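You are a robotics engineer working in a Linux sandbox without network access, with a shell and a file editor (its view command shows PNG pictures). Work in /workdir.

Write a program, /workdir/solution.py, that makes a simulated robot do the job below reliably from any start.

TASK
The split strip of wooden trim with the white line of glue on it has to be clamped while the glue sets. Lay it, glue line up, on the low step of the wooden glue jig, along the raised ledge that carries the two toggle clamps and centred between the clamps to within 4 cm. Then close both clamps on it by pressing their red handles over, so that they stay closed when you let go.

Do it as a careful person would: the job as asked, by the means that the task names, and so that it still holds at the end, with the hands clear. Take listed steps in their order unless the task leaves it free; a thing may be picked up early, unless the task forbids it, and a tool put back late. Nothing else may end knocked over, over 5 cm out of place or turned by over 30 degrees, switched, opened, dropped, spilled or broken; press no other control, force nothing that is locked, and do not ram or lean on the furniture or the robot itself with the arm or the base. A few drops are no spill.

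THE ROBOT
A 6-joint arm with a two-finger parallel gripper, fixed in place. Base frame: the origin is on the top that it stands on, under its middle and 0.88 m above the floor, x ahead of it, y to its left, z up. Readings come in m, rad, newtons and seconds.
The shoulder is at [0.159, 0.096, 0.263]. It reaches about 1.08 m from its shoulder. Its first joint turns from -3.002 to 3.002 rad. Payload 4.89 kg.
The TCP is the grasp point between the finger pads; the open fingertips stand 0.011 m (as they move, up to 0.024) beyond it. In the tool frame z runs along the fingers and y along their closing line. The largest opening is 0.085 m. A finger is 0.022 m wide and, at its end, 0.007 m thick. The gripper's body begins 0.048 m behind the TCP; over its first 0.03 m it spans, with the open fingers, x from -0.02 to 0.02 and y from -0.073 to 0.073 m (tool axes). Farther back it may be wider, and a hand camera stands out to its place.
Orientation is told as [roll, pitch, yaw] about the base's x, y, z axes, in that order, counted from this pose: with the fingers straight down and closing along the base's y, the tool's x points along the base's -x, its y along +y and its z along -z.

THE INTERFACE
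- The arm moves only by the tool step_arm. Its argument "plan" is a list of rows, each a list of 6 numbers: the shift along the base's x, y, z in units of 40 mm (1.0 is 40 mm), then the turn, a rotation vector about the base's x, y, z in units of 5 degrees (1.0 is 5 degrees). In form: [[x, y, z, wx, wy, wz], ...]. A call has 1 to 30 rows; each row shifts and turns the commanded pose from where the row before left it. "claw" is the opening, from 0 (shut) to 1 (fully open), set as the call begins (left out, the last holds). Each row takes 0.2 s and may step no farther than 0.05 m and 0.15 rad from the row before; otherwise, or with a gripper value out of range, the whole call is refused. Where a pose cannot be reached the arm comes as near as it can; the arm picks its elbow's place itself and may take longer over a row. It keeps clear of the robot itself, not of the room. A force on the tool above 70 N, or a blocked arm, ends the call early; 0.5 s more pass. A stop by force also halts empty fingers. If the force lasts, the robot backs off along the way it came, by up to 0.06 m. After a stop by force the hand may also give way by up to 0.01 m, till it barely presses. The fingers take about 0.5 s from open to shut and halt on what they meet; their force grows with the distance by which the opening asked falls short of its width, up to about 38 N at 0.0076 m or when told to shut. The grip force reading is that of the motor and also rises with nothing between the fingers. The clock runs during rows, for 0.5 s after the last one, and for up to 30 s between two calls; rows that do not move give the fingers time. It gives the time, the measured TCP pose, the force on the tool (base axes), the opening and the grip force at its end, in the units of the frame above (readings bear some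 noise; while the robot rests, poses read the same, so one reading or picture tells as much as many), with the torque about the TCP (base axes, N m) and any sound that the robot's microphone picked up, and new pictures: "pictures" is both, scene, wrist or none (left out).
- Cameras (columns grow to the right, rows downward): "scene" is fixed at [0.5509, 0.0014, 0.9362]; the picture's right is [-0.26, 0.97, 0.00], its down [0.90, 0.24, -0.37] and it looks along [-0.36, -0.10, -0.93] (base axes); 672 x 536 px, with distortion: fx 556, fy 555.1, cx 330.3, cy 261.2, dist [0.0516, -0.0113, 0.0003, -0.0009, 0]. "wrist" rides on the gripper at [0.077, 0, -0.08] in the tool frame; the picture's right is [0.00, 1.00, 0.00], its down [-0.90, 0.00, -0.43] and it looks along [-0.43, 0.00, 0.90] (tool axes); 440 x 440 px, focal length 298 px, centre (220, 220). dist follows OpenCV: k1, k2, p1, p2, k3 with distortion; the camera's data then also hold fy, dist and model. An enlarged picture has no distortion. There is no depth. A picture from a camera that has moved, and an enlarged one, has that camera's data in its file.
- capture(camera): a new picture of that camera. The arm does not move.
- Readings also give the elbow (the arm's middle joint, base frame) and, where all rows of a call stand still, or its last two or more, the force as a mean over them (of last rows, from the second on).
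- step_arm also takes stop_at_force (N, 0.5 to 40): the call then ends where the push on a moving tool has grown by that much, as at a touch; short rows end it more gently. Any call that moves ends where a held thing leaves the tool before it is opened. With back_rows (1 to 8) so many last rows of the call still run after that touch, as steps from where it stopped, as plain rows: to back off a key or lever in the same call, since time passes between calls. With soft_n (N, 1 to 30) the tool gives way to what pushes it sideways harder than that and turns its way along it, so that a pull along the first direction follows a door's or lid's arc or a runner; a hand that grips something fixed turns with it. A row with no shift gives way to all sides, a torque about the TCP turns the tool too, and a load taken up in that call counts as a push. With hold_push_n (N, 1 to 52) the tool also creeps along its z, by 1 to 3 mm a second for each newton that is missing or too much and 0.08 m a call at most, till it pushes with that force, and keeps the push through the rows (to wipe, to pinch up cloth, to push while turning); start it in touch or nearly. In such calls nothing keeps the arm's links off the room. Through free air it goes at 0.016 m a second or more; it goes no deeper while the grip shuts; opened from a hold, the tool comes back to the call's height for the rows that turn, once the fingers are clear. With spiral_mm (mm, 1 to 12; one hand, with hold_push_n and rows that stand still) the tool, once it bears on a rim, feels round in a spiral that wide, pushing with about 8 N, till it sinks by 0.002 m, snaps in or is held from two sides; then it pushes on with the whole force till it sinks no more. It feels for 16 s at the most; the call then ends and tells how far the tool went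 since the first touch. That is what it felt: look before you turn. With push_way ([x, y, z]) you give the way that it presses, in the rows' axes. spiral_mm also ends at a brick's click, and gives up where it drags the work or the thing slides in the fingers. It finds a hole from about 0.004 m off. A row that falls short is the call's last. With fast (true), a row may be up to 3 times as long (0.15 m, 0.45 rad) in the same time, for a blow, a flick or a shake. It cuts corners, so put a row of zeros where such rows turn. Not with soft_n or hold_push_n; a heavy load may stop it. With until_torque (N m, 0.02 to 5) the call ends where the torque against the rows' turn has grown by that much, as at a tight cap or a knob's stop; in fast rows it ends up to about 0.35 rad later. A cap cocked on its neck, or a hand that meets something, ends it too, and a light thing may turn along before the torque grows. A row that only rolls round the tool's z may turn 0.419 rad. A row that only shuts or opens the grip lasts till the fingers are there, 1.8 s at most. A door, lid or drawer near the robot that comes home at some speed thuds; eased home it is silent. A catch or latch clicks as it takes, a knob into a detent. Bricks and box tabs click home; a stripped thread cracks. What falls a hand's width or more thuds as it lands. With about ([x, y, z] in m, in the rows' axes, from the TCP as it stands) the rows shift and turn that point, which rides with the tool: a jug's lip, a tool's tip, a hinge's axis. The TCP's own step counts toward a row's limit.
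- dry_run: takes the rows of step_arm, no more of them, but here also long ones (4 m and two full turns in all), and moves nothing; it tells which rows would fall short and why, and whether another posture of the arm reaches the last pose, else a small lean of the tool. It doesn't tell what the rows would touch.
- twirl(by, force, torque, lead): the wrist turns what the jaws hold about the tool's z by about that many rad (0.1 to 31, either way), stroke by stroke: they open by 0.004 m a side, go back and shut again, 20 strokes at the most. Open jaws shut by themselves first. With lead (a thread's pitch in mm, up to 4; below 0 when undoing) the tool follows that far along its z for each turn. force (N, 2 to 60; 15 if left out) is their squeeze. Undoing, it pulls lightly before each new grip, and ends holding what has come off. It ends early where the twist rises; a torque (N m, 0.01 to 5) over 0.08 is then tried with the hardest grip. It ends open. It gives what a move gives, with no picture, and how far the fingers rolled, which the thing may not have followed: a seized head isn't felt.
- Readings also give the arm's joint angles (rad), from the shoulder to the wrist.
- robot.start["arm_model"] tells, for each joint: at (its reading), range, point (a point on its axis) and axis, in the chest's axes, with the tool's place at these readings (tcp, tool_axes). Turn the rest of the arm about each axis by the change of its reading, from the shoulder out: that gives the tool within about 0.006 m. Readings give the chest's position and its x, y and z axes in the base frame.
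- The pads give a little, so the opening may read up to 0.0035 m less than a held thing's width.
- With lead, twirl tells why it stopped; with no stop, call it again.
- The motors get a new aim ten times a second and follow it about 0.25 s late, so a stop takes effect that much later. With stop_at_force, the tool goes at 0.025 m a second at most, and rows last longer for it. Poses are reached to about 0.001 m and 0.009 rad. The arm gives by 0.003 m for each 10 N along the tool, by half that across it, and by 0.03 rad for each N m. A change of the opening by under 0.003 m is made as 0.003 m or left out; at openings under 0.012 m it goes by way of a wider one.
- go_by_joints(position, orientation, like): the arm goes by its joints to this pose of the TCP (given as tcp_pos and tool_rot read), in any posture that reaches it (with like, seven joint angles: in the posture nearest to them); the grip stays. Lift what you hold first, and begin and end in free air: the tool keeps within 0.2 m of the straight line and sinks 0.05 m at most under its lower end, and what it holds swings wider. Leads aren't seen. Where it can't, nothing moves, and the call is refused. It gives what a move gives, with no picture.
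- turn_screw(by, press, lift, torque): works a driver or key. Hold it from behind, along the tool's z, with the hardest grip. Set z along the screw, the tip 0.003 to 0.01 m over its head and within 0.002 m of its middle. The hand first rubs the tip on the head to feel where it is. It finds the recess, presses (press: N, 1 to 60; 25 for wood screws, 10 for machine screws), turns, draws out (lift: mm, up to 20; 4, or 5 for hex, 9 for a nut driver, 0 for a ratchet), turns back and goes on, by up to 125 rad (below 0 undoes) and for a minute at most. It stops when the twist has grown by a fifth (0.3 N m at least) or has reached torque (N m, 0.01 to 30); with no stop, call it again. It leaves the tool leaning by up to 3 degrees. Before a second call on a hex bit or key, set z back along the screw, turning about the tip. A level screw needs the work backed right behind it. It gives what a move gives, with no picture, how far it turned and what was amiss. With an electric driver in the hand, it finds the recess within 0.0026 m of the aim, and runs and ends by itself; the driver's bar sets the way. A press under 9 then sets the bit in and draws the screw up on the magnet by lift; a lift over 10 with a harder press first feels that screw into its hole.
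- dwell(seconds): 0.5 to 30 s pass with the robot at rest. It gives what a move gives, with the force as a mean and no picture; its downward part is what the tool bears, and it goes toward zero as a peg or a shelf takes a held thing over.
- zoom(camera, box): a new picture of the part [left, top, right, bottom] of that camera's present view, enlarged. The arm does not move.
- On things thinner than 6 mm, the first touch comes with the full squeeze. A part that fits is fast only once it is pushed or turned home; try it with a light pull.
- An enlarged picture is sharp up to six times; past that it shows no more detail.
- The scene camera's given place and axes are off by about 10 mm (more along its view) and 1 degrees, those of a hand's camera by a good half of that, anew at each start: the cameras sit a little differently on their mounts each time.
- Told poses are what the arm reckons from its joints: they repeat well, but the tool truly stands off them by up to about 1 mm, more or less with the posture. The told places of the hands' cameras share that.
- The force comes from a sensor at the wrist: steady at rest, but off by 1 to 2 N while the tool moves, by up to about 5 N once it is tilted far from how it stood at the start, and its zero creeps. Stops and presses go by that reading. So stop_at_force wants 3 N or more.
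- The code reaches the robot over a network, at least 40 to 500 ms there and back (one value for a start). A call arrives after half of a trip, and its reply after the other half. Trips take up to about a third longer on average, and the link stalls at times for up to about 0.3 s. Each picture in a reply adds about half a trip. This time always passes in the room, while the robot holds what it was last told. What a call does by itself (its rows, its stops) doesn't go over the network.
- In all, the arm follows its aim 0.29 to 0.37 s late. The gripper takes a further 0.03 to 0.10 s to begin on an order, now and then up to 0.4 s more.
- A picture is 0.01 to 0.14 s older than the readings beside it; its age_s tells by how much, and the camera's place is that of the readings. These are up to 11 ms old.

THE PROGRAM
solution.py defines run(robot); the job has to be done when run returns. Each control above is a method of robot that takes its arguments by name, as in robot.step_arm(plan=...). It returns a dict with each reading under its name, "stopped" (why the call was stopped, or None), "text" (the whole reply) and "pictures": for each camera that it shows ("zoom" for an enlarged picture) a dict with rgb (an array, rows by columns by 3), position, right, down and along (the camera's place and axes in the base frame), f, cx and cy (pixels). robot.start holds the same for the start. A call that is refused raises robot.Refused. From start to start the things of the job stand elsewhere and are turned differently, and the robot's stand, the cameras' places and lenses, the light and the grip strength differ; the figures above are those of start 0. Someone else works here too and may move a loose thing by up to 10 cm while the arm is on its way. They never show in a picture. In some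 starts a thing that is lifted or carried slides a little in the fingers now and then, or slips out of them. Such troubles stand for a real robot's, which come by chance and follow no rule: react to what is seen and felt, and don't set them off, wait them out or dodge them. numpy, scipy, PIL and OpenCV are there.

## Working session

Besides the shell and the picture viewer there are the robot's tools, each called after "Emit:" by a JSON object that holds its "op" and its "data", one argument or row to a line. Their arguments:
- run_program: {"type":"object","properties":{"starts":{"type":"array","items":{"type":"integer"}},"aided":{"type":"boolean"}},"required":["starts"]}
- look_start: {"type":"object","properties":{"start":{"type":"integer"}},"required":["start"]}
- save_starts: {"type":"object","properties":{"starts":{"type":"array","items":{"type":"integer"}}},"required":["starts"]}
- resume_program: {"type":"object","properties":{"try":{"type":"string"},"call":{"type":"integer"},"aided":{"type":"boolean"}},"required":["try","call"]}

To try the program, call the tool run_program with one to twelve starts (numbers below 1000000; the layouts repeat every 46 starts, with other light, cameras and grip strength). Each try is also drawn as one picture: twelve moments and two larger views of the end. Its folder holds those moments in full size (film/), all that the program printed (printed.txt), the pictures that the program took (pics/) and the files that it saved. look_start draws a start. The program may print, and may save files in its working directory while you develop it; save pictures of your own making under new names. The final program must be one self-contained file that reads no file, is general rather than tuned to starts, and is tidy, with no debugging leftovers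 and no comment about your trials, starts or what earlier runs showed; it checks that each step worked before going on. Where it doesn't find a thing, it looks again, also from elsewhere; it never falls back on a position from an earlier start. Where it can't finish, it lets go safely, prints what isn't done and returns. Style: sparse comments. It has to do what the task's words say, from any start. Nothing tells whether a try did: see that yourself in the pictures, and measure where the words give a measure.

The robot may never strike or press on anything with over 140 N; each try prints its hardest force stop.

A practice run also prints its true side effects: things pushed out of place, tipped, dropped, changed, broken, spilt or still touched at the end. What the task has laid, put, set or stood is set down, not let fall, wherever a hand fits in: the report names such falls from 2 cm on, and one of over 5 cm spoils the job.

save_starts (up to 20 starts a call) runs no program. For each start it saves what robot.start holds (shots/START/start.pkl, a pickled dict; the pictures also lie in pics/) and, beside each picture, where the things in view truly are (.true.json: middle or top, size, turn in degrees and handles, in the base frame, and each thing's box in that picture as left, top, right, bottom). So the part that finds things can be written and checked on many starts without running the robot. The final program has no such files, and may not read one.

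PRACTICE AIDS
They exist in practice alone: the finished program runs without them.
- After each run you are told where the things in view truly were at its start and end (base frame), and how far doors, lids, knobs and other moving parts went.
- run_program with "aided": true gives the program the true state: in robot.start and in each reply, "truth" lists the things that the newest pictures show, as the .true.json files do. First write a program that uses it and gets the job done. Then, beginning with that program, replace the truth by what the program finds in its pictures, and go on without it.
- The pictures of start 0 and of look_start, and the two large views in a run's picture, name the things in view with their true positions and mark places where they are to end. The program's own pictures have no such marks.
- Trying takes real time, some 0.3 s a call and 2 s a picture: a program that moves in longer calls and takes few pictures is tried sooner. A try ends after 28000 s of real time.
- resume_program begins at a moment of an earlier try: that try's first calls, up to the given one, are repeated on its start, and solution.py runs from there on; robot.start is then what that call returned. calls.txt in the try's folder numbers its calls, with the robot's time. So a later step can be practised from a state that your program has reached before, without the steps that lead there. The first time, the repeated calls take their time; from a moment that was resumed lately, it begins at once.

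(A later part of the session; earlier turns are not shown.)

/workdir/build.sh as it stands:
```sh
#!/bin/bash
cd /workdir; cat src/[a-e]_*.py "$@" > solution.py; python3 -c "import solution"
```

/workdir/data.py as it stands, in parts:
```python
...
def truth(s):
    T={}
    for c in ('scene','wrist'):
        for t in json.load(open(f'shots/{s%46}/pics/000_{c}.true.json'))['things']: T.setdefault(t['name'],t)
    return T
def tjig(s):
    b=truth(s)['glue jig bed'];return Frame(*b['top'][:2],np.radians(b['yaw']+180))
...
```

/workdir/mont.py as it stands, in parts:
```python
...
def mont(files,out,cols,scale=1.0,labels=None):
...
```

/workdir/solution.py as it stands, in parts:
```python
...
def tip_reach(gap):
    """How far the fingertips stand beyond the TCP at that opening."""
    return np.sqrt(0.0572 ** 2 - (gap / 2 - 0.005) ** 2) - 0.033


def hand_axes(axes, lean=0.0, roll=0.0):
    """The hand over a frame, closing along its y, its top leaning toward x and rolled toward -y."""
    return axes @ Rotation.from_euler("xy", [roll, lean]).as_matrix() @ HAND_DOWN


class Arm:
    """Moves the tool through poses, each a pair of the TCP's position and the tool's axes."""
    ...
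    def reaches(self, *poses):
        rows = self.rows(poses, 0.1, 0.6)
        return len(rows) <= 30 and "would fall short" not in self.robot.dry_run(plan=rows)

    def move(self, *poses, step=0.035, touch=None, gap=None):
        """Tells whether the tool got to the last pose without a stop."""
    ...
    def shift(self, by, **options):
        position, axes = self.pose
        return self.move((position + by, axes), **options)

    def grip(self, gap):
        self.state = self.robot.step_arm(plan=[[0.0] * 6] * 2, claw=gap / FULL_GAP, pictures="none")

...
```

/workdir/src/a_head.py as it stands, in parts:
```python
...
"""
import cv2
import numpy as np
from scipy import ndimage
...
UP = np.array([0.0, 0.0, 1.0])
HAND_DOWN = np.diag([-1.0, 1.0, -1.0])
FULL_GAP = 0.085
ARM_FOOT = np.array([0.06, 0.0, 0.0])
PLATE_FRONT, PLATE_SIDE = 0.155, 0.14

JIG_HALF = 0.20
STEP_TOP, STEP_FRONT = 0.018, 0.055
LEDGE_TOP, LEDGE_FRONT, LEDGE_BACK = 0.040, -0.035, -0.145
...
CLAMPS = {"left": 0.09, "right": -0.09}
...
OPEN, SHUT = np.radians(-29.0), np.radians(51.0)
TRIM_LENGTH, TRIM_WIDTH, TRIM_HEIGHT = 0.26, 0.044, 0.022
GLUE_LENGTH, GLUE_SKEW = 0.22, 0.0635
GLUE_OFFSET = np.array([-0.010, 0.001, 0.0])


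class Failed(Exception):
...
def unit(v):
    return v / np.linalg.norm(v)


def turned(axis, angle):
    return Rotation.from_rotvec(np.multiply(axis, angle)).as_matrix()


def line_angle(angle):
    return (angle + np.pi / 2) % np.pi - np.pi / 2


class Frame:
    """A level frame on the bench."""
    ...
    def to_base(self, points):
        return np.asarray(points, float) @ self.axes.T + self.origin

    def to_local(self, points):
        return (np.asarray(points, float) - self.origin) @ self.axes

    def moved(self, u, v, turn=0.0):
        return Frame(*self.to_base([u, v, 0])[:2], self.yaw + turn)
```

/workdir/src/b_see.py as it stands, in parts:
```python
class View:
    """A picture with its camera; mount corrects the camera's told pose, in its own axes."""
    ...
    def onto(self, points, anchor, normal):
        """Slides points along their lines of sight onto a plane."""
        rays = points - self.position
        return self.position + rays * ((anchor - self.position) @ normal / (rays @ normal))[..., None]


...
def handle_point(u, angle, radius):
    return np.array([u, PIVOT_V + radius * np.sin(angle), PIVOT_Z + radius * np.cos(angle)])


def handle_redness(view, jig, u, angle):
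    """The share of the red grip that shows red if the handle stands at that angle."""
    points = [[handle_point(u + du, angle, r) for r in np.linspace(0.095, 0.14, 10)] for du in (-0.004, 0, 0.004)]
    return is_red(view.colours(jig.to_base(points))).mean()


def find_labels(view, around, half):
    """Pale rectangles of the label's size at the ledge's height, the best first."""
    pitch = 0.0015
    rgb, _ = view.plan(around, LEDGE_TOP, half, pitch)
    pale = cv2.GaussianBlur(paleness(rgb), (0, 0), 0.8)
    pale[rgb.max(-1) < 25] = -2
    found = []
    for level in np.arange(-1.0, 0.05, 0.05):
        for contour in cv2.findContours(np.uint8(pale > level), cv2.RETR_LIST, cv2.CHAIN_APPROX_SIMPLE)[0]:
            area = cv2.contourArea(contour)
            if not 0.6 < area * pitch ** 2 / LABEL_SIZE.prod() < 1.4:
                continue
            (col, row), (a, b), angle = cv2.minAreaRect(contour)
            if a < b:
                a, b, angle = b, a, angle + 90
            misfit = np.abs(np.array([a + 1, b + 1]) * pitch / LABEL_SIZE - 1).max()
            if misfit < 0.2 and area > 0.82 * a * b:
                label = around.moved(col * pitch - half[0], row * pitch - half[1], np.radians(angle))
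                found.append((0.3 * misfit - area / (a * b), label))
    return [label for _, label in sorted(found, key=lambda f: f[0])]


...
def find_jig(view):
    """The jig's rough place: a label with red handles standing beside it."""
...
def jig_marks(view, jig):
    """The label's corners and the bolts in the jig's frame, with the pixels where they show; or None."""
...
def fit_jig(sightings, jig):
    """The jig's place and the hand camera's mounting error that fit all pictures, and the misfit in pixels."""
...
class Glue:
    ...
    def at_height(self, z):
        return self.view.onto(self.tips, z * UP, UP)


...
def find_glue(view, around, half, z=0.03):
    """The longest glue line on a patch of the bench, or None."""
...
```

View /workdir/pics/m.png

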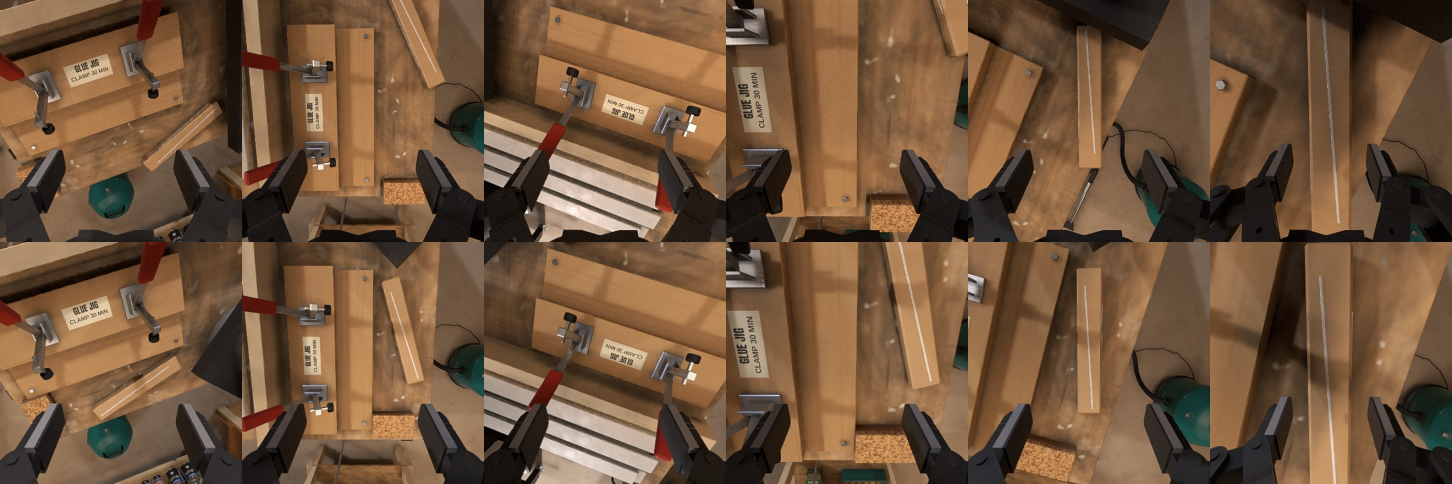

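```bash
cd /workdir && python3 - <<'EOF'
s=open('src/a_head.py').read()
s=s.replace('import cv2\nimport numpy','import itertools\n\nimport cv2\nimport numpy')
s=s.replace('''ARM_FOOT = np.array([0.06, 0.0, 0.0])
PLATE_FRONT, PLATE_SIDE = 0.155, 0.14
''','''PLATE = ([-0.3, -0.22, 0.065], [0.155, 0.14, 0.105])
FREE_HEIGHT = 0.21
''')
s=s.replace('''GLUE_OFFSET = np.array([-0.010, 0.001, 0.0])
''','''GLUE_OFF_CENTRE = 0.010
CARRY_HEIGHT, LAY_V, HOME_V = 0.036, 0.007, -0.009
''')
open('src/a_head.py','w').write(s)
EOF
cat > src/d_model.py <<'EOF'
def box_points(low, high, pitch):
    grid = np.meshgrid(*(np.linspace(a, b, int((b - a) / pitch) + 2) for a, b in zip(low, high)))
    return np.stack(grid, -1).reshape(-1, 3)


def box_distance(points, low, high):
    """The least signed distance of the points from a box."""
    outside = np.maximum(low - points, points - high)
    return (np.linalg.norm(np.maximum(outside, 0), axis=-1) + np.minimum(outside.max(-1), 0)).min()


def placed(points, pose):
    return pose[0] + np.asarray(points) @ pose[1].T


def raised(pose, by):
    return pose[0] + by * UP, pose[1]


def heading(axes):
    return np.arctan2(axes[1, 0], axes[0, 0])


def finger_points(gap):
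    tip, inner = tip_reach(gap), gap / 2
    one = np.vstack([box_points([-0.011, inner, tip - 0.0065], [0.011, inner + 0.007, tip], 0.003),
                     box_points([-0.011, inner, tip - 0.038], [0.011, inner + 0.013, tip - 0.0065], 0.003)])
    return np.vstack([one, one * [1, -1, 1]])


def hand_points(gap):
    wide = 0.062 + 0.13 * gap
    return np.vstack([box_points([-0.02, -wide, -0.10], [0.02, wide, tip_reach(gap) - 0.038], 0.008),
                      box_points([-0.034, -0.034, -0.20], [0.034, 0.034, -0.085], 0.01),
                      box_points([-0.058, -0.018, -0.125], [0.103, 0.018, -0.075], 0.008)])


TRIM_POINTS = box_points([-TRIM_LENGTH / 2, -TRIM_WIDTH / 2, 0], [TRIM_LENGTH / 2, TRIM_WIDTH / 2, TRIM_HEIGHT], 0.003)
JIG_BODY = [([-JIG_HALF, LEDGE_BACK, -1], [JIG_HALF, STEP_FRONT, STEP_TOP]),
            ([-JIG_HALF, LEDGE_BACK, -1], [JIG_HALF, LEDGE_FRONT, LEDGE_TOP])]
OPEN_CLAMPS = [box for u in CLAMPS.values() for box in (([u - 0.026, -0.11, 0], [u + 0.026, -0.05, 0.08]),
                                                        ([u - 0.014, -0.16, 0.08], [u + 0.014, -0.04, 0.20]),
                                                        ([u - 0.014, -0.06, 0.11], [u + 0.014, -0.017, 0.16]))]


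def jig_clearance(jig, points, boxes=JIG_BODY):
    local = jig.to_local(points)
    return min(box_distance(local, *box) for box in boxes)


def hand_fits(jig, pose, gap):
    hand = placed(hand_points(gap), pose)
    return (jig_clearance(jig, placed(finger_points(gap), pose)) > 0.003
            and jig_clearance(jig, hand, JIG_BODY + OPEN_CLAMPS) > 0.006 and box_distance(hand, *PLATE) > 0.008)


def trim_under(glue, tips, jig, roll=0.0):
    """The trim's pose, as the middle of its underside and its axes, from the glue line's seen tips."""
    along = unit(tips[1] - tips[0])
    middle = tips.mean(0)
    if sum(glue.true_ends) == 1:
        middle = tips[0] + along * GLUE_LENGTH / 2 if glue.true_ends[0] else tips[1] - along * GLUE_LENGTH / 2
    along *= np.sign(along @ jig.axes[:, 0])
    across = unit(np.cross(UP, along))
    axes = np.column_stack([along, across, np.cross(along, across)])
    axes = axes @ Rotation.from_euler("XZ", [roll, -GLUE_SKEW]).as_matrix()
    return middle - TRIM_HEIGHT * axes[:, 2], axes


def resting_trim(above, aside, jig):
    """How the trim rests, from two views of its glue line; None if they fit no resting place."""
    tips = above.view.onto(above.tips, aside.view.position, np.cross(*(aside.tips - aside.view.position)))
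    for level in (0.0, STEP_TOP):
        flat = trim_under(above, above.at_height(level + TRIM_HEIGHT), jig)
        u, v, _ = jig.to_local(flat[0])
        on_step = abs(u) < JIG_HALF and v < STEP_FRONT
        room = jig_clearance(jig, placed(TRIM_POINTS, flat), JIG_BODY[int(on_step):])
        miss = np.abs(tips[:, 2] - level - TRIM_HEIGHT).max()
        if on_step == (level > 0) and room > -0.003 and miss < (0.012 if room > 0.005 else 0.005):
            return flat

    def lift(trim):
        points = placed(TRIM_POINTS, trim)
        return min(points[:, 2].min(), jig_clearance(jig, points))

    tilted = max((trim_under(above, tips, jig, roll) for roll in np.radians(np.arange(-40, 41, 2))), key=lift)
    return tilted if abs(lift(tilted)) < 0.006 else None


def glue_misfit(glue, trim):
    """How far the seen glue line lies from where it should: sideways at each tip, and lengthwise."""
    centre, axes = trim
    top = centre + TRIM_HEIGHT * axes[:, 2]
    along, across, _ = ((glue.view.onto(glue.tips, top, axes[:, 2]) - top) @ axes @ turned(UP, GLUE_SKEW)).T
    excess = np.abs(along) - GLUE_LENGTH / 2
    return across, max(excess.max(), 0.0)


class Grasp:
    """A hold on the trim: the hand's lean, its place along the trim, the fingertips' height and first opening."""

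    def __init__(self, lean, along, height, opening):
        self.lean, self.along, self.height, self.opening = lean, along, height, opening

    def pose(self, trim):
        tool = hand_axes(trim[1], self.lean)
        tip = placed([self.along, 0, self.height + 0.011 * np.sin(self.lean)], trim)
        return tip - tip_reach(TRIM_WIDTH) * tool[:, 2], tool


def grasps(jig, trim):
    """The holds that fit at the trim and on the step, each with the u at which it can lay the trim; the best first."""
    found = []
    for lean, along in itertools.product((8, 12, 16, 20, 25, 30), (0, 0.015, -0.015, 0.03, -0.03, 0.06, -0.06)):
        bites = (Grasp(np.radians(lean), along, *bite) for bite in ((0.005, 0.062), (0.005, 0.053), (0.012, 0.052)))
        grasp = next((g for g in bites if hand_fits(jig, g.pose(trim), g.opening)), None)
        for u in sorted(np.arange(-0.063, 0.06, 0.006), key=lambda u: abs(u + 0.005)) if grasp else ():
            if hand_fits(jig, grasp.pose((jig.to_base([u, LAY_V, STEP_TOP]), jig.axes)), 0.05):
                cost = lean / 10 + 40 * abs(along) + 60 * abs(u) + 3 * (abs(u) > 0.018) + 300 * grasp.height
                found.append((cost, grasp, u))
                break
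    return [choice[1:] for choice in sorted(found, key=lambda choice: choice[0])]


EOF
cat > src/e_job.py <<'EOF'
class Job:
    def __init__(self, robot):
        self.arm = Arm(robot)
        self.jig, self.mount = None, np.zeros(6)
        self.undone = ["laying the trim on the jig"] + [f"closing the {name} clamp" for name in CLAMPS]

    def look(self):
        return View(self.arm.picture("wrist"), self.mount)

    def over_jig(self, u, v, z, yaw=0.0, lean=0.0, roll=0.0):
        tilt = Rotation.from_euler("zxy", [yaw, roll, lean]).as_matrix()
        return self.jig.to_base([u, v, z]), self.jig.axes @ tilt @ HAND_DOWN

    def travel(self, *choices, gap=FULL_GAP):
        """Goes through free air to the first of these poses that is in reach."""
        for pose in choices:
            route = [raised(p, FREE_HEIGHT - p[0][2]) for p in (self.arm.pose, pose) if p[0][2] < FREE_HEIGHT - 0.02]
            if self.arm.reaches(*route, pose):
                if self.arm.pose[0][2] < 0.1:
                    self.arm.shift(0.05 * UP)
                return self.arm.move(*route, pose, gap=gap)
        return False

    def spot_jig(self):
        yield from self.arm.state["pictures"].values()
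        for bearing in np.radians([0, 40, -40, 80, -80]):
            ahead = Frame(0.06, 0, bearing)
            if self.travel((ahead.to_base([0.42, 0, 0.40]), hand_axes(ahead.axes, 0.2))):
                yield self.arm.picture("wrist")
                yield self.arm.picture("scene")

    def survey(self):
        """Finds the jig, and fixes its place and the hand camera's mounting from several sides."""
        views = [(0, -0.04, 0.29, 1.3, 0.21), (0.03, 0.04, 0.27, -1.3, 0.21), (0.02, 0.03, 0.32, 0, 0.31),
                 (0.02, -0.03, 0.25, 0.6, 0.2, -0.15), (0.04, 0.0, 0.25, -0.6, 0.2), (0.05, -0.06, 0.30, 0, 0.3)]
        for picture in self.spot_jig():
            self.jig, sightings = find_jig(View(picture)), []
            for view in views if self.jig else ():
                if not self.travel(self.over_jig(*view)):
                    continue
                seen = self.look()
                marks = jig_marks(seen, self.jig)
                if marks is None:
                    continue
                sightings.append((seen.picture, *marks))
                self.jig, mount, misfit = fit_jig(sightings, self.jig)
                note("survey", len(marks[0]), self.jig.origin.round(4), round(np.degrees(self.jig.yaw), 2), round(misfit, 2))
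                if len(sightings) >= 4 and misfit < 1.0:
                    self.mount = mount
                    return
        raise Failed("the glue jig was not found")

    def spot_glue(self, expected):
        if expected:
            yield Frame(*expected[0][:2], heading(expected[1]))
        patch = self.jig.moved(-0.05, 0.10), (0.4, 0.3)
        for u, v in ((-0.03, 0.10), (0.12, 0.10), (-0.12, 0.18), (0.05, 0.0), (0.0, 0.25)):
            if self.travel(*(self.over_jig(u, v, 0.32, lean=lean) for lean in (0.25, 0.4, 0.55))):
                for view in (self.look, lambda: View(self.arm.picture("scene"))):
                    glue = find_glue(view(), *patch)
                    if glue:
                        centre, axes = trim_under(glue, glue.tips, self.jig)
                        yield Frame(*centre[:2], heading(axes))

    def view_glue(self, rough, side):
        """The glue line as seen from above, or from that far to its side."""
        rough = Frame(*rough.origin[:2], self.jig.yaw + np.clip(line_angle(rough.yaw - self.jig.yaw), -1, 1))
        poses = [(rough.to_base([ahead, side, FREE_HEIGHT + 0.01]), hand_axes(rough.axes, lean, -2.2 * side))
                 for ahead, lean in ((0.05, 0.3), (0.08, 0.4), (0.12, 0.5))]
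        return find_glue(self.look(), rough, (0.25, 0.17)) if self.travel(*poses) else None

    def locate_trim(self, expected=None):
        for rough in self.spot_glue(expected):
            for side in (0.12, -0.10, 0.09):
                aside, above = self.view_glue(rough, side), self.view_glue(rough, 0.0)
                if above is None:
                    break
                trim = resting_trim(above, aside, self.jig) if aside else None
                centre, axes = trim or trim_under(above, above.tips, self.jig)
                off = np.linalg.norm((centre - rough.origin)[:2])
                note_trim(self, trim, above, aside)
                if trim and any(above.true_ends) and off < 0.04:
                    return trim
                rough = Frame(*centre[:2], heading(axes))
        raise Failed("the trim was not found with its glue line up")

    def still_there(self, trim, sideways=0.004):
        glue = find_glue(self.look(), Frame(*trim[0][:2], heading(trim[1])), (0.17, 0.06), trim[0][2] + TRIM_HEIGHT)
        if glue is None:
            note("still_there: no glue")
            return False
        across, along = glue_misfit(glue, trim)
        note("still_there", (across * 1000).round(1), round(along * 1000), glue.true_ends, round(glue.seen * 1000))
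        return np.abs(across).max() < sideways and along < 0.015

    def on_step(self, trim):
        """The trim's u, v and turn if it lies flat on the step, else None."""
        u, v, z = self.jig.to_local(trim[0])
        if trim[1][2, 2] > 0.9999 and abs(z - STEP_TOP) < 0.001:
            return u, v, line_angle(heading(trim[1]) - self.jig.yaw)
        return None

    def way_to_step(self, trim, u):
        """The trim's poses from its place to over the step, clear of the robot's plate and of the clamps."""
        jig, way = self.jig, [raised(trim, 0.008)]
        while box_distance(placed(TRIM_POINTS, way[0]) * [1, 1, 0] + 0.08 * UP, *PLATE) < 0.02:
            way = [(way[0][0] + 0.01 * jig.axes[:, 0], trim[1]), raised(trim, 0.008)]
        way.reverse()
        height = max(CARRY_HEIGHT, trim[0][2] + 0.015)
        way.append((way[-1][0] * [1, 1, 0] + height * UP, turned(UP, heading(trim[1]))))
        v = jig.to_local(trim[0])[1]
        way.append((jig.to_base([u, np.clip(v, LAY_V, 0.085), height]), jig.axes))
        way.append((jig.to_base([u, LAY_V, height]), jig.axes))
        return way

    def holds_trim(self):
        return abs(self.arm.gap - TRIM_WIDTH) < 0.0035 and self.arm.state["finger_force"] > 10

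    def let_go(self):
        """Sets down whatever the fingers hold, opens them and rises."""
        arm = self.arm
        if arm.gap > 0.01 and arm.state["finger_force"] > 10:
            position, axes = arm.pose
            lowest = (tip_reach(arm.gap) * axes[2, 2] + position[2]) - 0.002
            arm.shift(-lowest * UP, step=0.002, touch=4)
            note("down", self.jig.to_local(arm.pose[0]).round(4), arm.state["stopped"], arm.state["ft_force"])
            arm.grip(min(arm.gap + 0.007, FULL_GAP))
        arm.shift(0.05 * UP, step=0.015)

    def carry(self, trim, trust):
        """One go at bringing the trim onto the step; gives where it is likely to lie now, or None if no hold fits."""
        arm = self.arm
        for grasp, u in grasps(self.jig, trim)[:20]:
            way = self.way_to_step(trim, u)
            hold, route = grasp.pose(trim), [grasp.pose(pose) for pose in way]
            approach = raised(hold, 0.15), raised(hold, 0.045)
            if arm.reaches(*approach, hold, *route, raised(route[-1], -0.02)):
                break
        else:
            return None
        note("grasp", round(np.degrees(grasp.lean)), grasp.along, grasp.height, grasp.opening, "u", round(u, 3))
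        if not arm.move(*approach, gap=grasp.opening) or not (self.still_there(trim) or trust):
            return trim
        if not arm.move(hold, step=0.01, touch=6):
            note("descent stopped", arm.state["stopped"])
            arm.shift(0.05 * UP)
            return trim
        arm.grip(0)
        note("grip", arm.gap, arm.state["finger_force"])
        if not self.holds_trim() or not (self.still_there(trim) or trust):
            arm.grip(grasp.opening)
            arm.shift(0.05 * UP, step=0.015)
            return trim
        if not arm.move(*route, step=0.01, touch=6):
            note("carry stopped", arm.state["stopped"], self.jig.to_local(arm.pose[0]).round(3), arm.gap)
            if self.holds_trim():
                arm.shift(0.03 * self.jig.axes[:, 1], step=0.01, touch=6)
        position, axes = arm.pose
        turn = axes @ hold[1].T
        self.let_go()
        return position + turn @ (trim[0] - hold[0]), turn @ trim[1]

    def push_to_ledge(self, u, v, turn):
        """Slides the trim toward the ledge with the sides of both open fingers, which also squares it."""
        z = STEP_TOP + 0.006 + tip_reach(FULL_GAP)
        behind = TRIM_WIDTH / 2 + 0.011
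        for yaw in (-np.pi / 2, np.pi / 2):
            begin = self.over_jig(u, v + behind + 0.008 + 0.06 * abs(turn), z, yaw)
            end = self.over_jig(u, HOME_V + behind, z, yaw)
            if self.arm.reaches(raised(begin, 0.18), begin, end) and self.travel(raised(begin, 0.04)):
                if self.arm.move(begin, step=0.01, touch=5):
                    self.arm.move(end, step=0.004, touch=6)
                    note("pushed", self.arm.state["stopped"], self.jig.to_local(self.arm.pose[0]).round(4))
                    self.arm.shift(0.01 * self.jig.axes[:, 1])
                self.arm.shift(0.05 * UP)
                return self.jig.to_base([u, HOME_V, STEP_TOP]), self.jig.axes
        raise Failed("the arm cannot reach the trim on the step")

    def lay_trim(self):
        expected = last = None
        for _ in range(12):
            trim = self.locate_trim(expected)
            place = self.on_step(trim)
            if place and abs(place[0]) < 0.024 and abs(place[2]) < 0.25:
                if abs(place[1] - HOME_V) < 0.007 and abs(place[2]) < 0.035:
                    return trim
                expected = self.push_to_ledge(*place)
            else:
                unmoved = last is not None and np.linalg.norm(last[0] - trim[0]) < 0.004
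                expected = self.carry(trim, trust=unmoved)
                if expected is None:
                    raise Failed("no hold on the trim fits")
            last = trim
        raise Failed("the trim would not come to lie along the ledge")

    def on_handle(self, u, angle):
        """The pose in which the shut fingertips touch the back of a handle that stands at that angle."""
        tool = hand_axes(self.jig.axes, np.radians(15), np.radians(25))
        back = handle_point(u, angle, 0.128) + 0.008 * np.array([0, -np.cos(angle), np.sin(angle)])
        return self.jig.to_base(back) - 0.0065 * tool[:, 1] - tip_reach(0) * tool[:, 2], tool

    def press_handle(self, u, beyond):
        arm = self.arm
        arc = [self.on_handle(u, angle) for angle in np.linspace(OPEN - np.radians(10), SHUT + beyond, 24)]
        if not self.travel(raised(arc[0], 0.07), gap=0):
            raise Failed("the arm cannot reach a clamp's handle")
        if arm.move(arc[0], step=0.015, touch=10):
            arm.move(*arc[1:], step=0.012)
            note("pressed", arm.state["stopped"], arm.state["ft_force"])
        arm.shift(self.jig.axes @ [0, -0.03, 0.10])

    def inspect(self):
        if not self.travel(*(self.over_jig(0.06, 0.03, 0.28, lean=lean) for lean in (0.25, 0.4))):
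            raise Failed("the arm cannot look at the clamps")
        view = self.look()
        angles = {name: handle_angle(view, self.jig, u) for name, u in CLAMPS.items()}
        note("handles", {k: round(np.degrees(a), 1) for k, a in angles.items()})
        return [name for name, angle in angles.items() if not angle > SHUT - np.radians(6)]

    def close_clamps(self, trim):
        still_open = list(CLAMPS)
        for beyond in np.radians([3, 5, 7]):
            for name in still_open:
                self.press_handle(CLAMPS[name], beyond)
            still_open = self.inspect()
            self.undone = [f"closing the {name} clamp" for name in still_open]
            if not still_open:
                break
        else:
            raise Failed("a handle does not stay over")
        if not self.still_there(trim, sideways=0.012):
            self.undone = ["keeping the trim in its place"]
            raise Failed("the trim is not seen under the clamps")


def run(robot):
    job = Job(robot)
    try:
        job.survey()
        trim = job.lay_trim()
        job.undone.pop(0)
        job.close_clamps(trim)
        print("The trim lies along the ledge and both clamps are closed.")
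    except (Failed, robot.Refused) as reason:
        if job.arm.pose[0][2] < FREE_HEIGHT:
            job.let_go()
        print(f"Not done: {', '.join(job.undone)} ({reason}).")
EOF
cat > src/x_note.py <<'EOF'


def note(*a):
    print(*a)


def note_trim(job, trim, above, aside):
    J = job.jig
    s = "trim "
    if aside:
        tips = above.view.onto(above.tips, aside.view.position, np.cross(*(aside.tips - aside.view.position)))
        s += "h %s " % (tips[:, 2] * 1000).round(1)
    if trim:
        s += "%s %s " % ((J.to_local(trim[0]) * 1000).round(1), np.degrees(Rotation.from_matrix(J.axes.T @ trim[1]).as_euler("xyz")).round(1))
    s += "%s %d" % ("".join("E" if e else "-" for e in above.true_ends), above.seen * 1000)
    print(s)
EOF
python3 - <<'EOF'
s=open('/workdir/src/b_see.py').read()
s=s.replace('''def find_labels(''','''def handle_angle(view, jig, u):
    """The angle at which the red grip shows, or NaN."""
    angles = np.radians(np.arange(-40, 65))
    red = np.array([handle_redness(view, jig, u, angle) for angle in angles])
    return np.median(angles[red > 0.95 * red.max()]) if red.max() > 0.6 else np.nan


def find_labels(''')
open('/workdir/src/b_see.py','w').write(s)
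EOF
./build.sh src/x_note.py && python3 - <<'EOF'
from solution import *;from data import *;import time
for s in (0,1,2,5,7,8,11,18,34,45):
    J=tjig(s);t=truth(s)['split pine trim']
    trim=(np.array([*t['centre'][:2],0]),turned(UP,J.yaw+line_angle(np.radians(t['yaw'])-J.yaw)))
    t0=time.time();G=grasps(J,trim)
    print(s,len(G),round(time.time()-t0,1),[(round(np.degrees(g.lean)),g.along,g.height,g.opening,round(u,3)) for g,u in G[:5]])
print([(round(np.degrees(g.lean)),g.along,round(u,3)) for g,u in G])
EOF
```

```text
0 31 1.8 [(8, 0, 0.005, 0.062, np.float64(-0.003)), (12, 0, 0.005, 0.062, np.float64(-0.003)), (8, 0.015, 0.005, 0.062, np.float64(-0.003)), (8, -0.015, 0.005, 0.062, np.float64(-0.003)), (12, -0.015, 0.005, 0.062, np.float64(-0.003))]
1 29 1.7 [(8, 0, 0.005, 0.062, np.float64(-0.003)), (12, 0, 0.005, 0.062, np.float64(-0.003)), (8, 0.015, 0.005, 0.062, np.float64(-0.003)), (8, -0.015, 0.005, 0.062, np.float64(-0.003)), (12, -0.015, 0.005, 0.062, np.float64(-0.003))]
2 36 1.4 [(8, 0, 0.005, 0.062, np.float64(-0.003)), (12, 0, 0.005, 0.062, np.float64(-0.003)), (8, 0.015, 0.005, 0.062, np.float64(-0.003)), (8, -0.015, 0.005, 0.062, np.float64(-0.003)), (16, 0, 0.005, 0.062, np.float64(-0.003))]
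5 21 1.5 [(8, 0.015, 0.005, 0.053, np.float64(-0.003)), (12, 0.015, 0.005, 0.053, np.float64(-0.009)), (8, 0.03, 0.005, 0.053, np.float64(-0.015)), (8, 0, 0.012, 0.052, np.float64(-0.003)), (12, 0, 0.012, 0.052, np.float64(-0.003))]
7 31 1.9 [(8, 0, 0.005, 0.062, np.float64(-0.003)), (12, 0, 0.005, 0.062, np.float64(-0.003)), (8, 0.015, 0.005, 0.062, np.float64(-0.003)), (8, -0.015, 0.005, 0.062, np.float64(-0.003)), (12, -0.015, 0.005, 0.062, np.float64(-0.003))]
8 16 2.0 [(8, 0, 0.012, 0.052, np.float64(-0.003)), (8, -0.015, 0.012, 0.052, np.float64(-0.003)), (16, 0, 0.012, 0.052, np.float64(-0.003)), (16, -0.015, 0.012, 0.052, np.float64(-0.003)), (8, 0.015, 0.005, 0.053, np.float64(-0.027))]
11 29 1.7 [(8, 0, 0.005, 0.062, np.float64(-0.003)), (12, 0, 0.005, 0.062, np.float64(-0.003)), (8, 0.015, 0.005, 0.062, np.float64(-0.003)), (8, -0.015, 0.005, 0.062, np.float64(-0.003)), (12, -0.015, 0.005, 0.062, np.float64(-0.003))]
18 26 1.2 [(8, 0.015, 0.005, 0.053, np.float64(-0.003)), (12, 0.015, 0.005, 0.053, np.float64(-0.009)), (8, 0.03, 0.005, 0.053, np.float64(-0.015)), (20, 0, 0.005, 0.053, np.float64(-0.015)), (8, 0, 0.012, 0.052, np.float64(-0.003))]
34 20 2.5 [(8, 0, 0.005, 0.062, np.float64(-0.003)), (8, -0.015, 0.005, 0.062, np.float64(-0.003)), (16, 0, 0.005, 0.062, np.float64(-0.003)), (16, -0.015, 0.005, 0.062, np.float64(-0.003)), (16, -0.06, 0.005, 0.062, np.float64(0.015))]
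45 7 0.7 [(8, 0.015, 0.012, 0.052, np.float64(-0.003)), (12, 0.015, 0.012, 0.052, np.float64(-0.009)), (8, 0.03, 0.012, 0.052, np.float64(-0.015)), (12, 0.03, 0.012, 0.052, np.float64(-0.027)), (8, 0.06, 0.012, 0.052, np.float64(-0.045))]
[(8, 0.015, np.float64(-0.003)), (12, 0.015, np.float64(-0.009)), (8, 0.03, np.float64(-0.015)), (12, 0.03, np.float64(-0.027)), (8, 0.06, np.float64(-0.045)), (20, 0.03, np.float64(-0.045)), (12, 0.06, np.float64(-0.057))]
```

```bash
cd /workdir && python3 - <<'EOF'
s=open('src/d_model.py').read()
s=s.replace("box_points([-0.058, -0.018, -0.125], [0.103, 0.018, -0.075], 0.008)","box_points([-0.058, -0.017, -0.125], [0.103, 0.017, -0.075], 0.008)")
s=s.replace("> 0.003\n            and","> 0.0025\n            and").replace("OPEN_CLAMPS) > 0.006","OPEN_CLAMPS) > 0.0055")
s=s.replace("for bite in ((0.005, 0.062), (0.005, 0.053), (0.012, 0.052)))","for bite in BITES)")
s=s.replace("TRIM_POINTS = ","BITES = [(0.005, 0.062), (0.005, 0.055), (0.005, 0.050), (0.013, 0.051)]\nTRIM_POINTS = ")
open('src/d_model.py','w').write(s)
EOF
./build.sh src/x_note.py
```

```text
(no output)
```

Emit:
{"op": "run_program", "data": {
  "starts": [0,1,8],
  "aided": true
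}}

```text
start 0: the program ran to its end; ended at 113 s after 82 calls; force stops 0; side effects: none; picture: runs/011_start0/film.png
truly, at the start (base frame, m): split pine trim middle [0.389, 0.105, 0.011], turned 180.0 degrees; glue jig bed top [0.38, -0.065, 0.018], turned -180.0 degrees; left toggle clamp middle [0.47, -0.187, 0.143], turned to -80.0 degrees (shut -80.0, open 0.0); right toggle clamp middle [0.29, -0.187, 0.143], turned to -80.0 degrees (shut -80.0, open 0.0); left toggle clamp rubber pad middle [0.47, -0.096, 0.128], slid to -0.0 (shut 0.0, open 0.007); left toggle clamp arm middle [0.47, -0.129, 0.107], turned to -69.4 degrees (shut -75.0, open 4.0); right toggle clamp rubber pad middle [0.29, -0.096, 0.128], slid to -0.0 (shut 0.0, open 0.007); right toggle clamp arm middle [0.29, -0.129, 0.107], turned to -69.4 degrees (shut -75.0, open 4.0); sanding block middle [0.594, 0.07, 0.015], turned 90.0 degrees
truly, at the end (base frame, m): split pine trim middle [0.367, -0.076, 0.029], turned 180.0 degrees; glue jig bed top [0.38, -0.065, 0.018], turned -180.0 degrees; left toggle clamp middle [0.47, -0.076, 0.121], turned to 0.0 degrees (shut -80.0, open 0.0); right toggle clamp middle [0.29, -0.076, 0.121], turned to 0.0 degrees (shut -80.0, open 0.0); left toggle clamp arm middle [0.47, -0.101, 0.066], turned to -0.0 degrees (shut -75.0, open 4.0); left toggle clamp rubber pad middle [0.47, -0.07, 0.045], slid to 0.0026 (shut 0.0, open 0.007); right toggle clamp arm middle [0.29, -0.101, 0.066], turned to -0.0 degrees (shut -75.0, open 4.0); right toggle clamp rubber pad middle [0.29, -0.07, 0.045], slid to 0.0026 (shut 0.0, open 0.007); sanding block middle [0.594, 0.07, 0.015], turned 90.0 degrees; brass hinges drawer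 middle [0.327, -0.022, -0.133], slid to 0.0 (shut 0.0, open 0.38)
truly, parts that move: left toggle clamp turns from -80 (shut) to 0 (open) degrees: -80 at the start, -80 to 0 on the way, 0 at the end; right toggle clamp turns from -80 (shut) to 0 (open) degrees: -80 at the start, -80 to 0 on the way, 0 at the end; left toggle clamp rubber pad slides from 0 (shut) to 7 (open) mm: -0 at the start, -0 to 2.6 on the way, 2.6 at the end; left toggle clamp arm turns from -75 (shut) to 4 (open) degrees: -69.4 at the start, -69.4 to -0 on the way, -0 at the end; right toggle clamp rubber pad slides from 0 (shut) to 7 (open) mm: -0 at the start, -0 to 2.6 on the way, 2.6 at the end; right toggle clamp arm turns from -75 (shut) to 4 (open) degrees: -69.4 at the start, -69.4 to -0 on the way, -0 at the end; brass hinges drawer slides from 0 (shut) to 380 (open) mm: 0 at the start, 0 to 0 on the way, 0 at the end
survey 6 [ 0.3799 -0.0627  0.    ] -0.17 0.2
survey 6 [ 0.3797 -0.0654  0.    ] -0.18 0.24
survey 6 [ 0.3797 -0.0652  0.    ] -0.1 0.26
survey 6 [ 0.3797 -0.0652  0.    ] 0.05 0.27
trim h [22.3 22.1] [ 18.8 168.8   0. ] [ 0.   0.  -0.5] EE 216
grasp 8 0 0.005 0.062 u -0.003
still_there [11.5 11.4] 1 [np.True_, np.False_] 166
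trim h [22.2 22.3] [-79.9 183.5   0. ] [ 0.   0.  -0.8] E- 167
trim h [22.5 22.4] [-80.2 183.4   0. ] [ 0.   0.  -0.8] EE 216
grasp 8 0 0.005 0.062 u -0.003
still_there [ 0. -0.] 1 [np.True_, np.True_] 221
grip 0.0441 37.4
still_there [-1.6 -0.8] 0 [np.False_, np.False_] 123
down [0.0001 0.0067 0.0463] stopped in row 12: the force on the tool changed by as much as was asked; the commanded pose now lies on the row's line, as far along as the tool got [-0.3, 0.3, -0.3]
trim h [40.3 40. ] [-3.2  5.3 18. ] [ 0.   0.  -0.4] EE 229
pushed None [-0.0024  0.0235  0.0341]
trim h [39.8 40. ] [ -3.6 -11.5  18. ] [ 0.   0.  -0.1] EE 229
pressed None [-2.3, -9.2, 13.0]
pressed None [-3.6, -8.5, 15.2]
handles {'left': np.float64(50.5), 'right': np.float64(51.0)}
still_there [-0.8 -0.7] 0 [np.False_, np.False_] 165
The trim lies along the ledge and both clamps are closed.

start 1: the program ran to its end; ended at 127 s after 92 calls; force stops 0; side effects: none; picture: runs/011_start1/film.png
truly, at the start (base frame, m): split pine trim middle [0.248, 0.09, 0.011], turned 25.0 degrees; glue jig bed top [0.43, -0.065, 0.018], turned -180.0 degrees; left toggle clamp middle [0.52, -0.187, 0.143], turned to -80.0 degrees (shut -80.0, open 0.0); right toggle clamp middle [0.34, -0.187, 0.143], turned to -80.0 degrees (shut -80.0, open 0.0); right toggle clamp arm middle [0.34, -0.129, 0.107], turned to -69.4 degrees (shut -75.0, open 4.0); right toggle clamp rubber pad middle [0.34, -0.096, 0.128], slid to -0.0 (shut 0.0, open 0.007); left toggle clamp arm middle [0.52, -0.129, 0.107], turned to -69.4 degrees (shut -75.0, open 4.0); left toggle clamp rubber pad middle [0.52, -0.096, 0.128], slid to -0.0 (shut 0.0, open 0.007)
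truly, at the end (base frame, m): split pine trim middle [0.437, -0.075, 0.029], turned 0.0 degrees; glue jig bed top [0.43, -0.065, 0.018], turned -180.0 degrees; left toggle clamp middle [0.52, -0.076, 0.121], turned to 0.0 degrees (shut -80.0, open 0.0); right toggle clamp middle [0.34, -0.076, 0.121], turned to 0.0 degrees (shut -80.0, open 0.0); left toggle clamp arm middle [0.52, -0.101, 0.066], turned to -0.0 degrees (shut -75.0, open 4.0); left toggle clamp rubber pad middle [0.52, -0.07, 0.045], slid to 0.0026 (shut 0.0, open 0.007); right toggle clamp arm middle [0.34, -0.101, 0.066], turned to -0.0 degrees (shut -75.0, open 4.0); right toggle clamp rubber pad middle [0.34, -0.07, 0.045], slid to 0.0026 (shut 0.0, open 0.007); sanding block middle [0.645, 0.07, 0.015], turned 90.0 degrees
truly, parts that move: left toggle clamp turns from -80 (shut) to 0 (open) degrees: -80 at the start, -80 to 0 on the way, 0 at the end; right toggle clamp turns from -80 (shut) to 0 (open) degrees: -80 at the start, -80 to 0 on the way, 0 at the end; right toggle clamp arm turns from -75 (shut) to 4 (open) degrees: -69.4 at the start, -69.4 to -0 on the way, -0 at the end; right toggle clamp rubber pad slides from 0 (shut) to 7 (open) mm: -0 at the start, -0 to 2.6 on the way, 2.6 at the end; left toggle clamp arm turns from -75 (shut) to 4 (open) degrees: -69.4 at the start, -69.4 to -0 on the way, -0 at the end; left toggle clamp rubber pad slides from 0 (shut) to 7 (open) mm: -0 at the start, -0 to 2.6 on the way, 2.6 at the end; brass hinges drawer slides from 0 (shut) to 380 (open) mm: 0 at the start, 0 to 0 on the way, 0 at the end
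survey 6 [ 0.4298 -0.0599  0.    ] 0.35 0.17
survey 6 [ 0.43   -0.0644  0.    ] 0.32 0.2
survey 6 [ 0.4301 -0.0644  0.    ] 0.02 0.26
survey 6 [ 0.43   -0.0645  0.    ] -0.18 0.24
trim h [22.6 22.4] [-191.8  151.1    0. ] [ 0.   0.  25.2] E- 202
grasp 20 0 0.005 0.062 u -0.015
still_there [-31.5 -28.5] 0 [np.False_, np.True_] 196
trim h [22.1 21.6] [-172.4  127.9    0. ] [ 0.   0.  24.4] EE 216
grasp 16 0 0.005 0.062 u -0.003
still_there [-0.6 -0.8] 0 [np.False_, np.True_] 215
grip 0.044 31.6
still_there [-0.4 -0.4] 0 [np.False_, np.False_] 108
down [0.0038 0.0078 0.0461] stopped in row 13: the force on the tool changed by as much as was asked; the commanded pose now lies on the row's line, as far along as the tool got [-0.1, 0.2, 1.4]
trim h [40.  39.7] [-3.   8.6 18. ] [ 0.   0.  -0.3] EE 229
pushed None [-0.0032  0.0242  0.0341]
trim h [40.1 39.6] [-3.  -8.1 18. ] [ 0.  0. -0.] EE 229
pressed None [-4.1, -9.4, 8.8]
pressed None [-4.4, -10.2, 13.1]
handles {'left': np.float64(50.5), 'right': np.float64(50.5)}
still_there [-0.3 -0.1] 0 [np.False_, np.False_] 153
The trim lies along the ledge and both clamps are closed.

start 8: the program ran to its end; ended at 142 s after 102 calls; force stops 0; side effects: none; picture: runs/011_start8/film.png
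truly, at the start (base frame, m): split pine trim middle [0.243, 0.218, 0.011], turned -126.0 degrees; glue jig bed top [0.35, 0.187, 0.018], turned -135.0 degrees; left toggle clamp middle [0.5, 0.165, 0.143], turned to -80.0 degrees (shut -80.0, open 0.0); right toggle clamp middle [0.373, 0.037, 0.143], turned to -80.0 degrees (shut -80.0, open 0.0); left toggle clamp arm middle [0.459, 0.206, 0.107], turned to -69.4 degrees (shut -75.0, open 4.0); right toggle clamp arm middle [0.332, 0.078, 0.107], turned to -69.4 degrees (shut -75.0, open 4.0); left toggle clamp rubber pad middle [0.436, 0.229, 0.128], slid to -0.0 (shut 0.0, open 0.007); right toggle clamp rubber pad middle [0.309, 0.101, 0.128], slid to -0.0 (shut 0.0, open 0.007)
truly, at the end (base frame, m): split pine trim middle [0.301, 0.127, 0.029], turned -137.0 degrees; glue jig bed top [0.35, 0.187, 0.018], turned -135.0 degrees; left toggle clamp middle [0.5, 0.165, 0.143], turned to -80.0 degrees (shut -80.0, open 0.0); right toggle clamp middle [0.373, 0.037, 0.143], turned to -80.0 degrees (shut -80.0, open 0.0); right toggle clamp rubber pad middle [0.309, 0.101, 0.128], slid to -0.0 (shut 0.0, open 0.007); left toggle clamp rubber pad middle [0.436, 0.229, 0.128], slid to -0.0 (shut 0.0, open 0.007); right toggle clamp arm middle [0.332, 0.078, 0.107], turned to -69.4 degrees (shut -75.0, open 4.0); left toggle clamp arm middle [0.459, 0.206, 0.107], turned to -69.4 degrees (shut -75.0, open 4.0); sanding block middle [0.404, 0.432, 0.015], turned 135.0 degrees
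truly, parts that move: left toggle clamp turns from -80 (shut) to 0 (open) degrees: -80 at the start, -80 to -80 on the way, -80 at the end; right toggle clamp turns from -80 (shut) to 0 (open) degrees: -80 at the start, -80 to -80 on the way, -80 at the end; left toggle clamp arm turns from -75 (shut) to 4 (open) degrees: -69.4 at the start, -69.4 to -69.4 on the way, -69.4 at the end; right toggle clamp arm turns from -75 (shut) to 4 (open) degrees: -69.4 at the start, -69.4 to -69.4 on the way, -69.4 at the end; left toggle clamp rubber pad slides from 0 (shut) to 7 (open) mm: -0 at the start, -0 to -0 on the way, -0 at the end; right toggle clamp rubber pad slides from 0 (shut) to 7 (open) mm: -0 at the start, -0 to -0 on the way, -0 at the end; brass hinges drawer slides from 0 (shut) to 380 (open) mm: 0 at the start, 0 to 0 on the way, 0 at the end
survey 6 [0.3517 0.1887 0.    ] 45.02 0.18
survey 6 [0.3501 0.1876 0.    ] 45.01 0.3
survey 6 [0.3501 0.1876 0.    ] 45.04 0.29
survey 6 [0.3502 0.1875 0.    ] 44.98 0.36
trim h [21.7 22.3] [-43.9  98.3   0. ] [0.  0.  8.9] EE 217
grasp 8 0 0.005 0.05 u -0.003
still_there [0.1 0.1] 0 [np.False_, np.True_] 219
grip 0.044 30.2
still_there: no glue
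trim h [22.  22.4] [-43.6  98.3   0. ] [0.  0.  8.9] EE 216
grasp 8 0 0.005 0.05 u -0.003
still_there [-0.2 -0.2] 0 [np.False_, np.True_] 218
grip 0.044 30.6
still_there: no glue
carry stopped stopped in row 7: the held thing left the tool; the commanded pose is now the measured one [-0.01   0.099  0.059] 0.0
trim h [23.3 23.8] [-13.9  97.7   0. ] [0.  0.  8.7] EE 215
grasp 8 0 0.005 0.05 u -0.003
still_there [-0.3 -0.3] 1 [np.False_, np.True_] 216
grip 0.044 30.6
still_there: no glue
trim h [22.  22.4] [-14.   97.3   0. ] [0.  0.  8.6] EE 216
grasp 8 0 0.005 0.05 u -0.003
still_there [-0.  -0.1] 0 [np.False_, np.True_] 218
grip 0.044 31.0
still_there: no glue
down [0.0003 0.0067 0.0457] stopped in row 12: the force on the tool changed by as much as was asked; the commanded pose now lies on the row's line, as far along as the tool got [0.2, -0.7, 0.0]
trim h [39.9 40.4] [-2.9  6.2 18. ] [0. 0. 0.] EE 230
pushed None [-0.0023  0.0245  0.0343]
trim h [40.4 40.5] [-66.7  -8.9  18. ] [ 0.   0.  -1.7] -E 203
trim h [41.2 40.4] [-66.7  -8.8  18. ] [ 0.   0.  -1.7] EE 230
Not done: laying the trim on the jig, closing the left clamp, closing the right clamp (no hold on the trim fits).
```

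View /workdir/runs/011_start8/film.png

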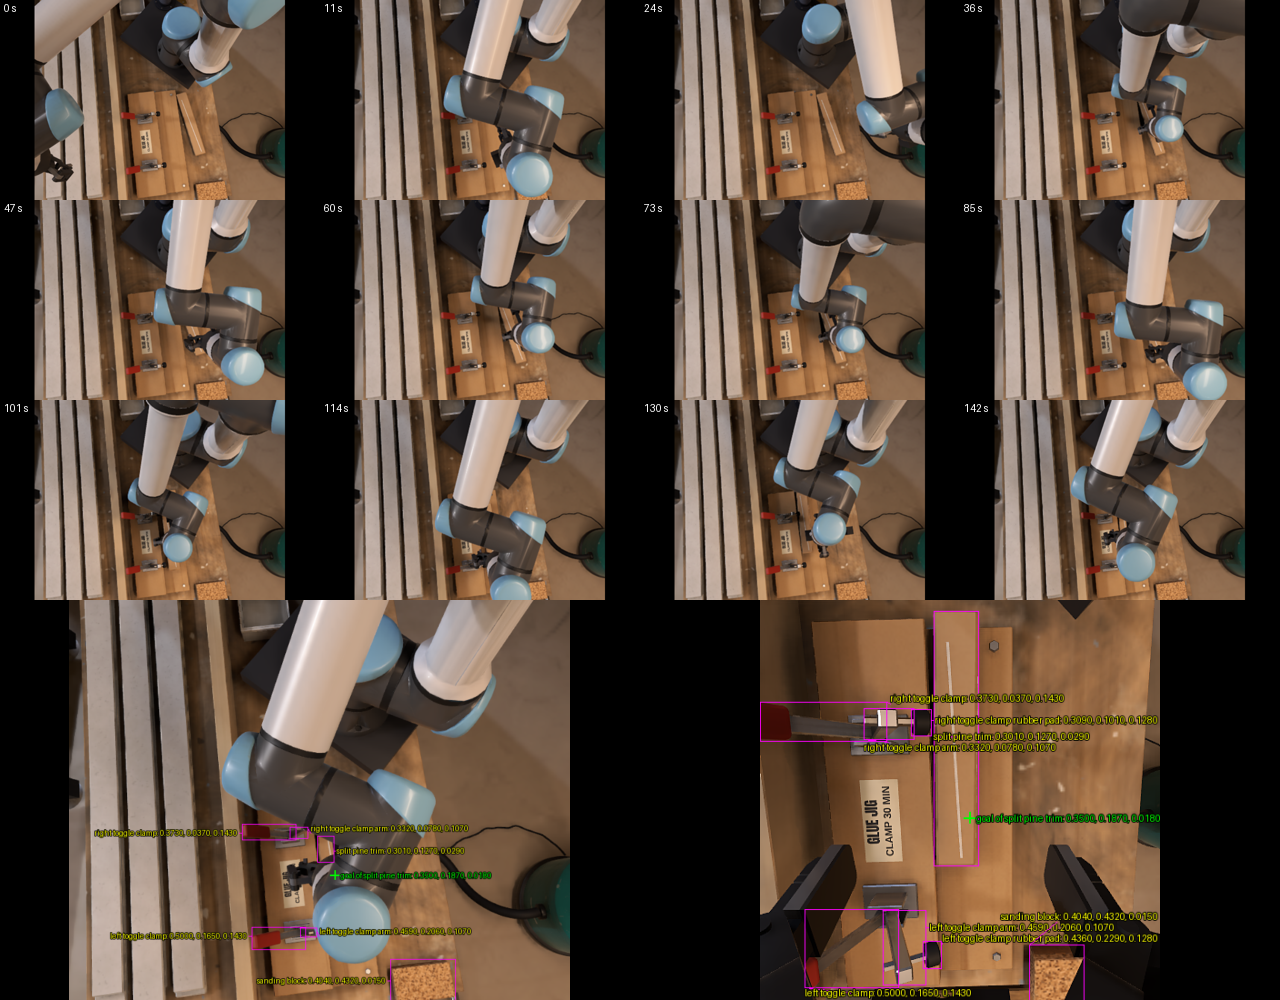

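```bash
cd /workdir && ls runs/011_start8/pics | grep png | tr '\n' ' '; tail -32 runs/011_start8/calls.txt | cut -c1-170; python3 - <<'EOF'
import glob;from mont import mont
f=sorted(glob.glob('runs/011_start8/pics/*wrist.png'))[6:]
mont(f,'pics/m.png',7,0.48,[x[-13:-10] for x in f])
EOF
```

```text
000_scene.png 000_wrist.png 004_wrist.png 008_wrist.png 011_wrist.png 015_wrist.png 018_wrist.png 022_wrist.png 025_wrist.png 029_wrist.png 033_wrist.png 040_wrist.png 043_wrist.png 047_wrist.png 051_wrist.png 057_wrist.png 061_wrist.png 064_wrist.png 068_wrist.png 075_wrist.png 079_wrist.png 082_wrist.png 086_wrist.png 096_wrist.png 100_wrist.png 113_wrist.png 117_wrist.png 120_wrist.png 123_wrist.png 71 94.8 s capture
72 101.2 s step_arm
73 104.4 s step_arm
74 105.9 s step_arm
75 107.8 s step_arm
76 108.0 s dry_run
77 109.6 s step_arm
78 111.8 s step_arm
79 112.1 s capture
80 112.5 s dry_run
81 114.4 s step_arm
82 114.6 s capture
83 115.0 s dry_run
84 115.3 s dry_run
85 120.0 s step_arm
86 122.6 s step_arm
87 124.9 s step_arm
88 126.2 s step_arm
89 127.8 s step_arm
90 128.0 s dry_run
91 129.5 s step_arm
92 134.0 s step_arm
93 134.3 s capture
94 134.6 s dry_run
95 136.6 s step_arm
96 136.8 s capture
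97 137.2 s dry_run
98 139.1 s step_arm
99 139.4 s capture
100 139.8 s dry_run
101 141.5 s step_arm
102 141.7 s capture
```

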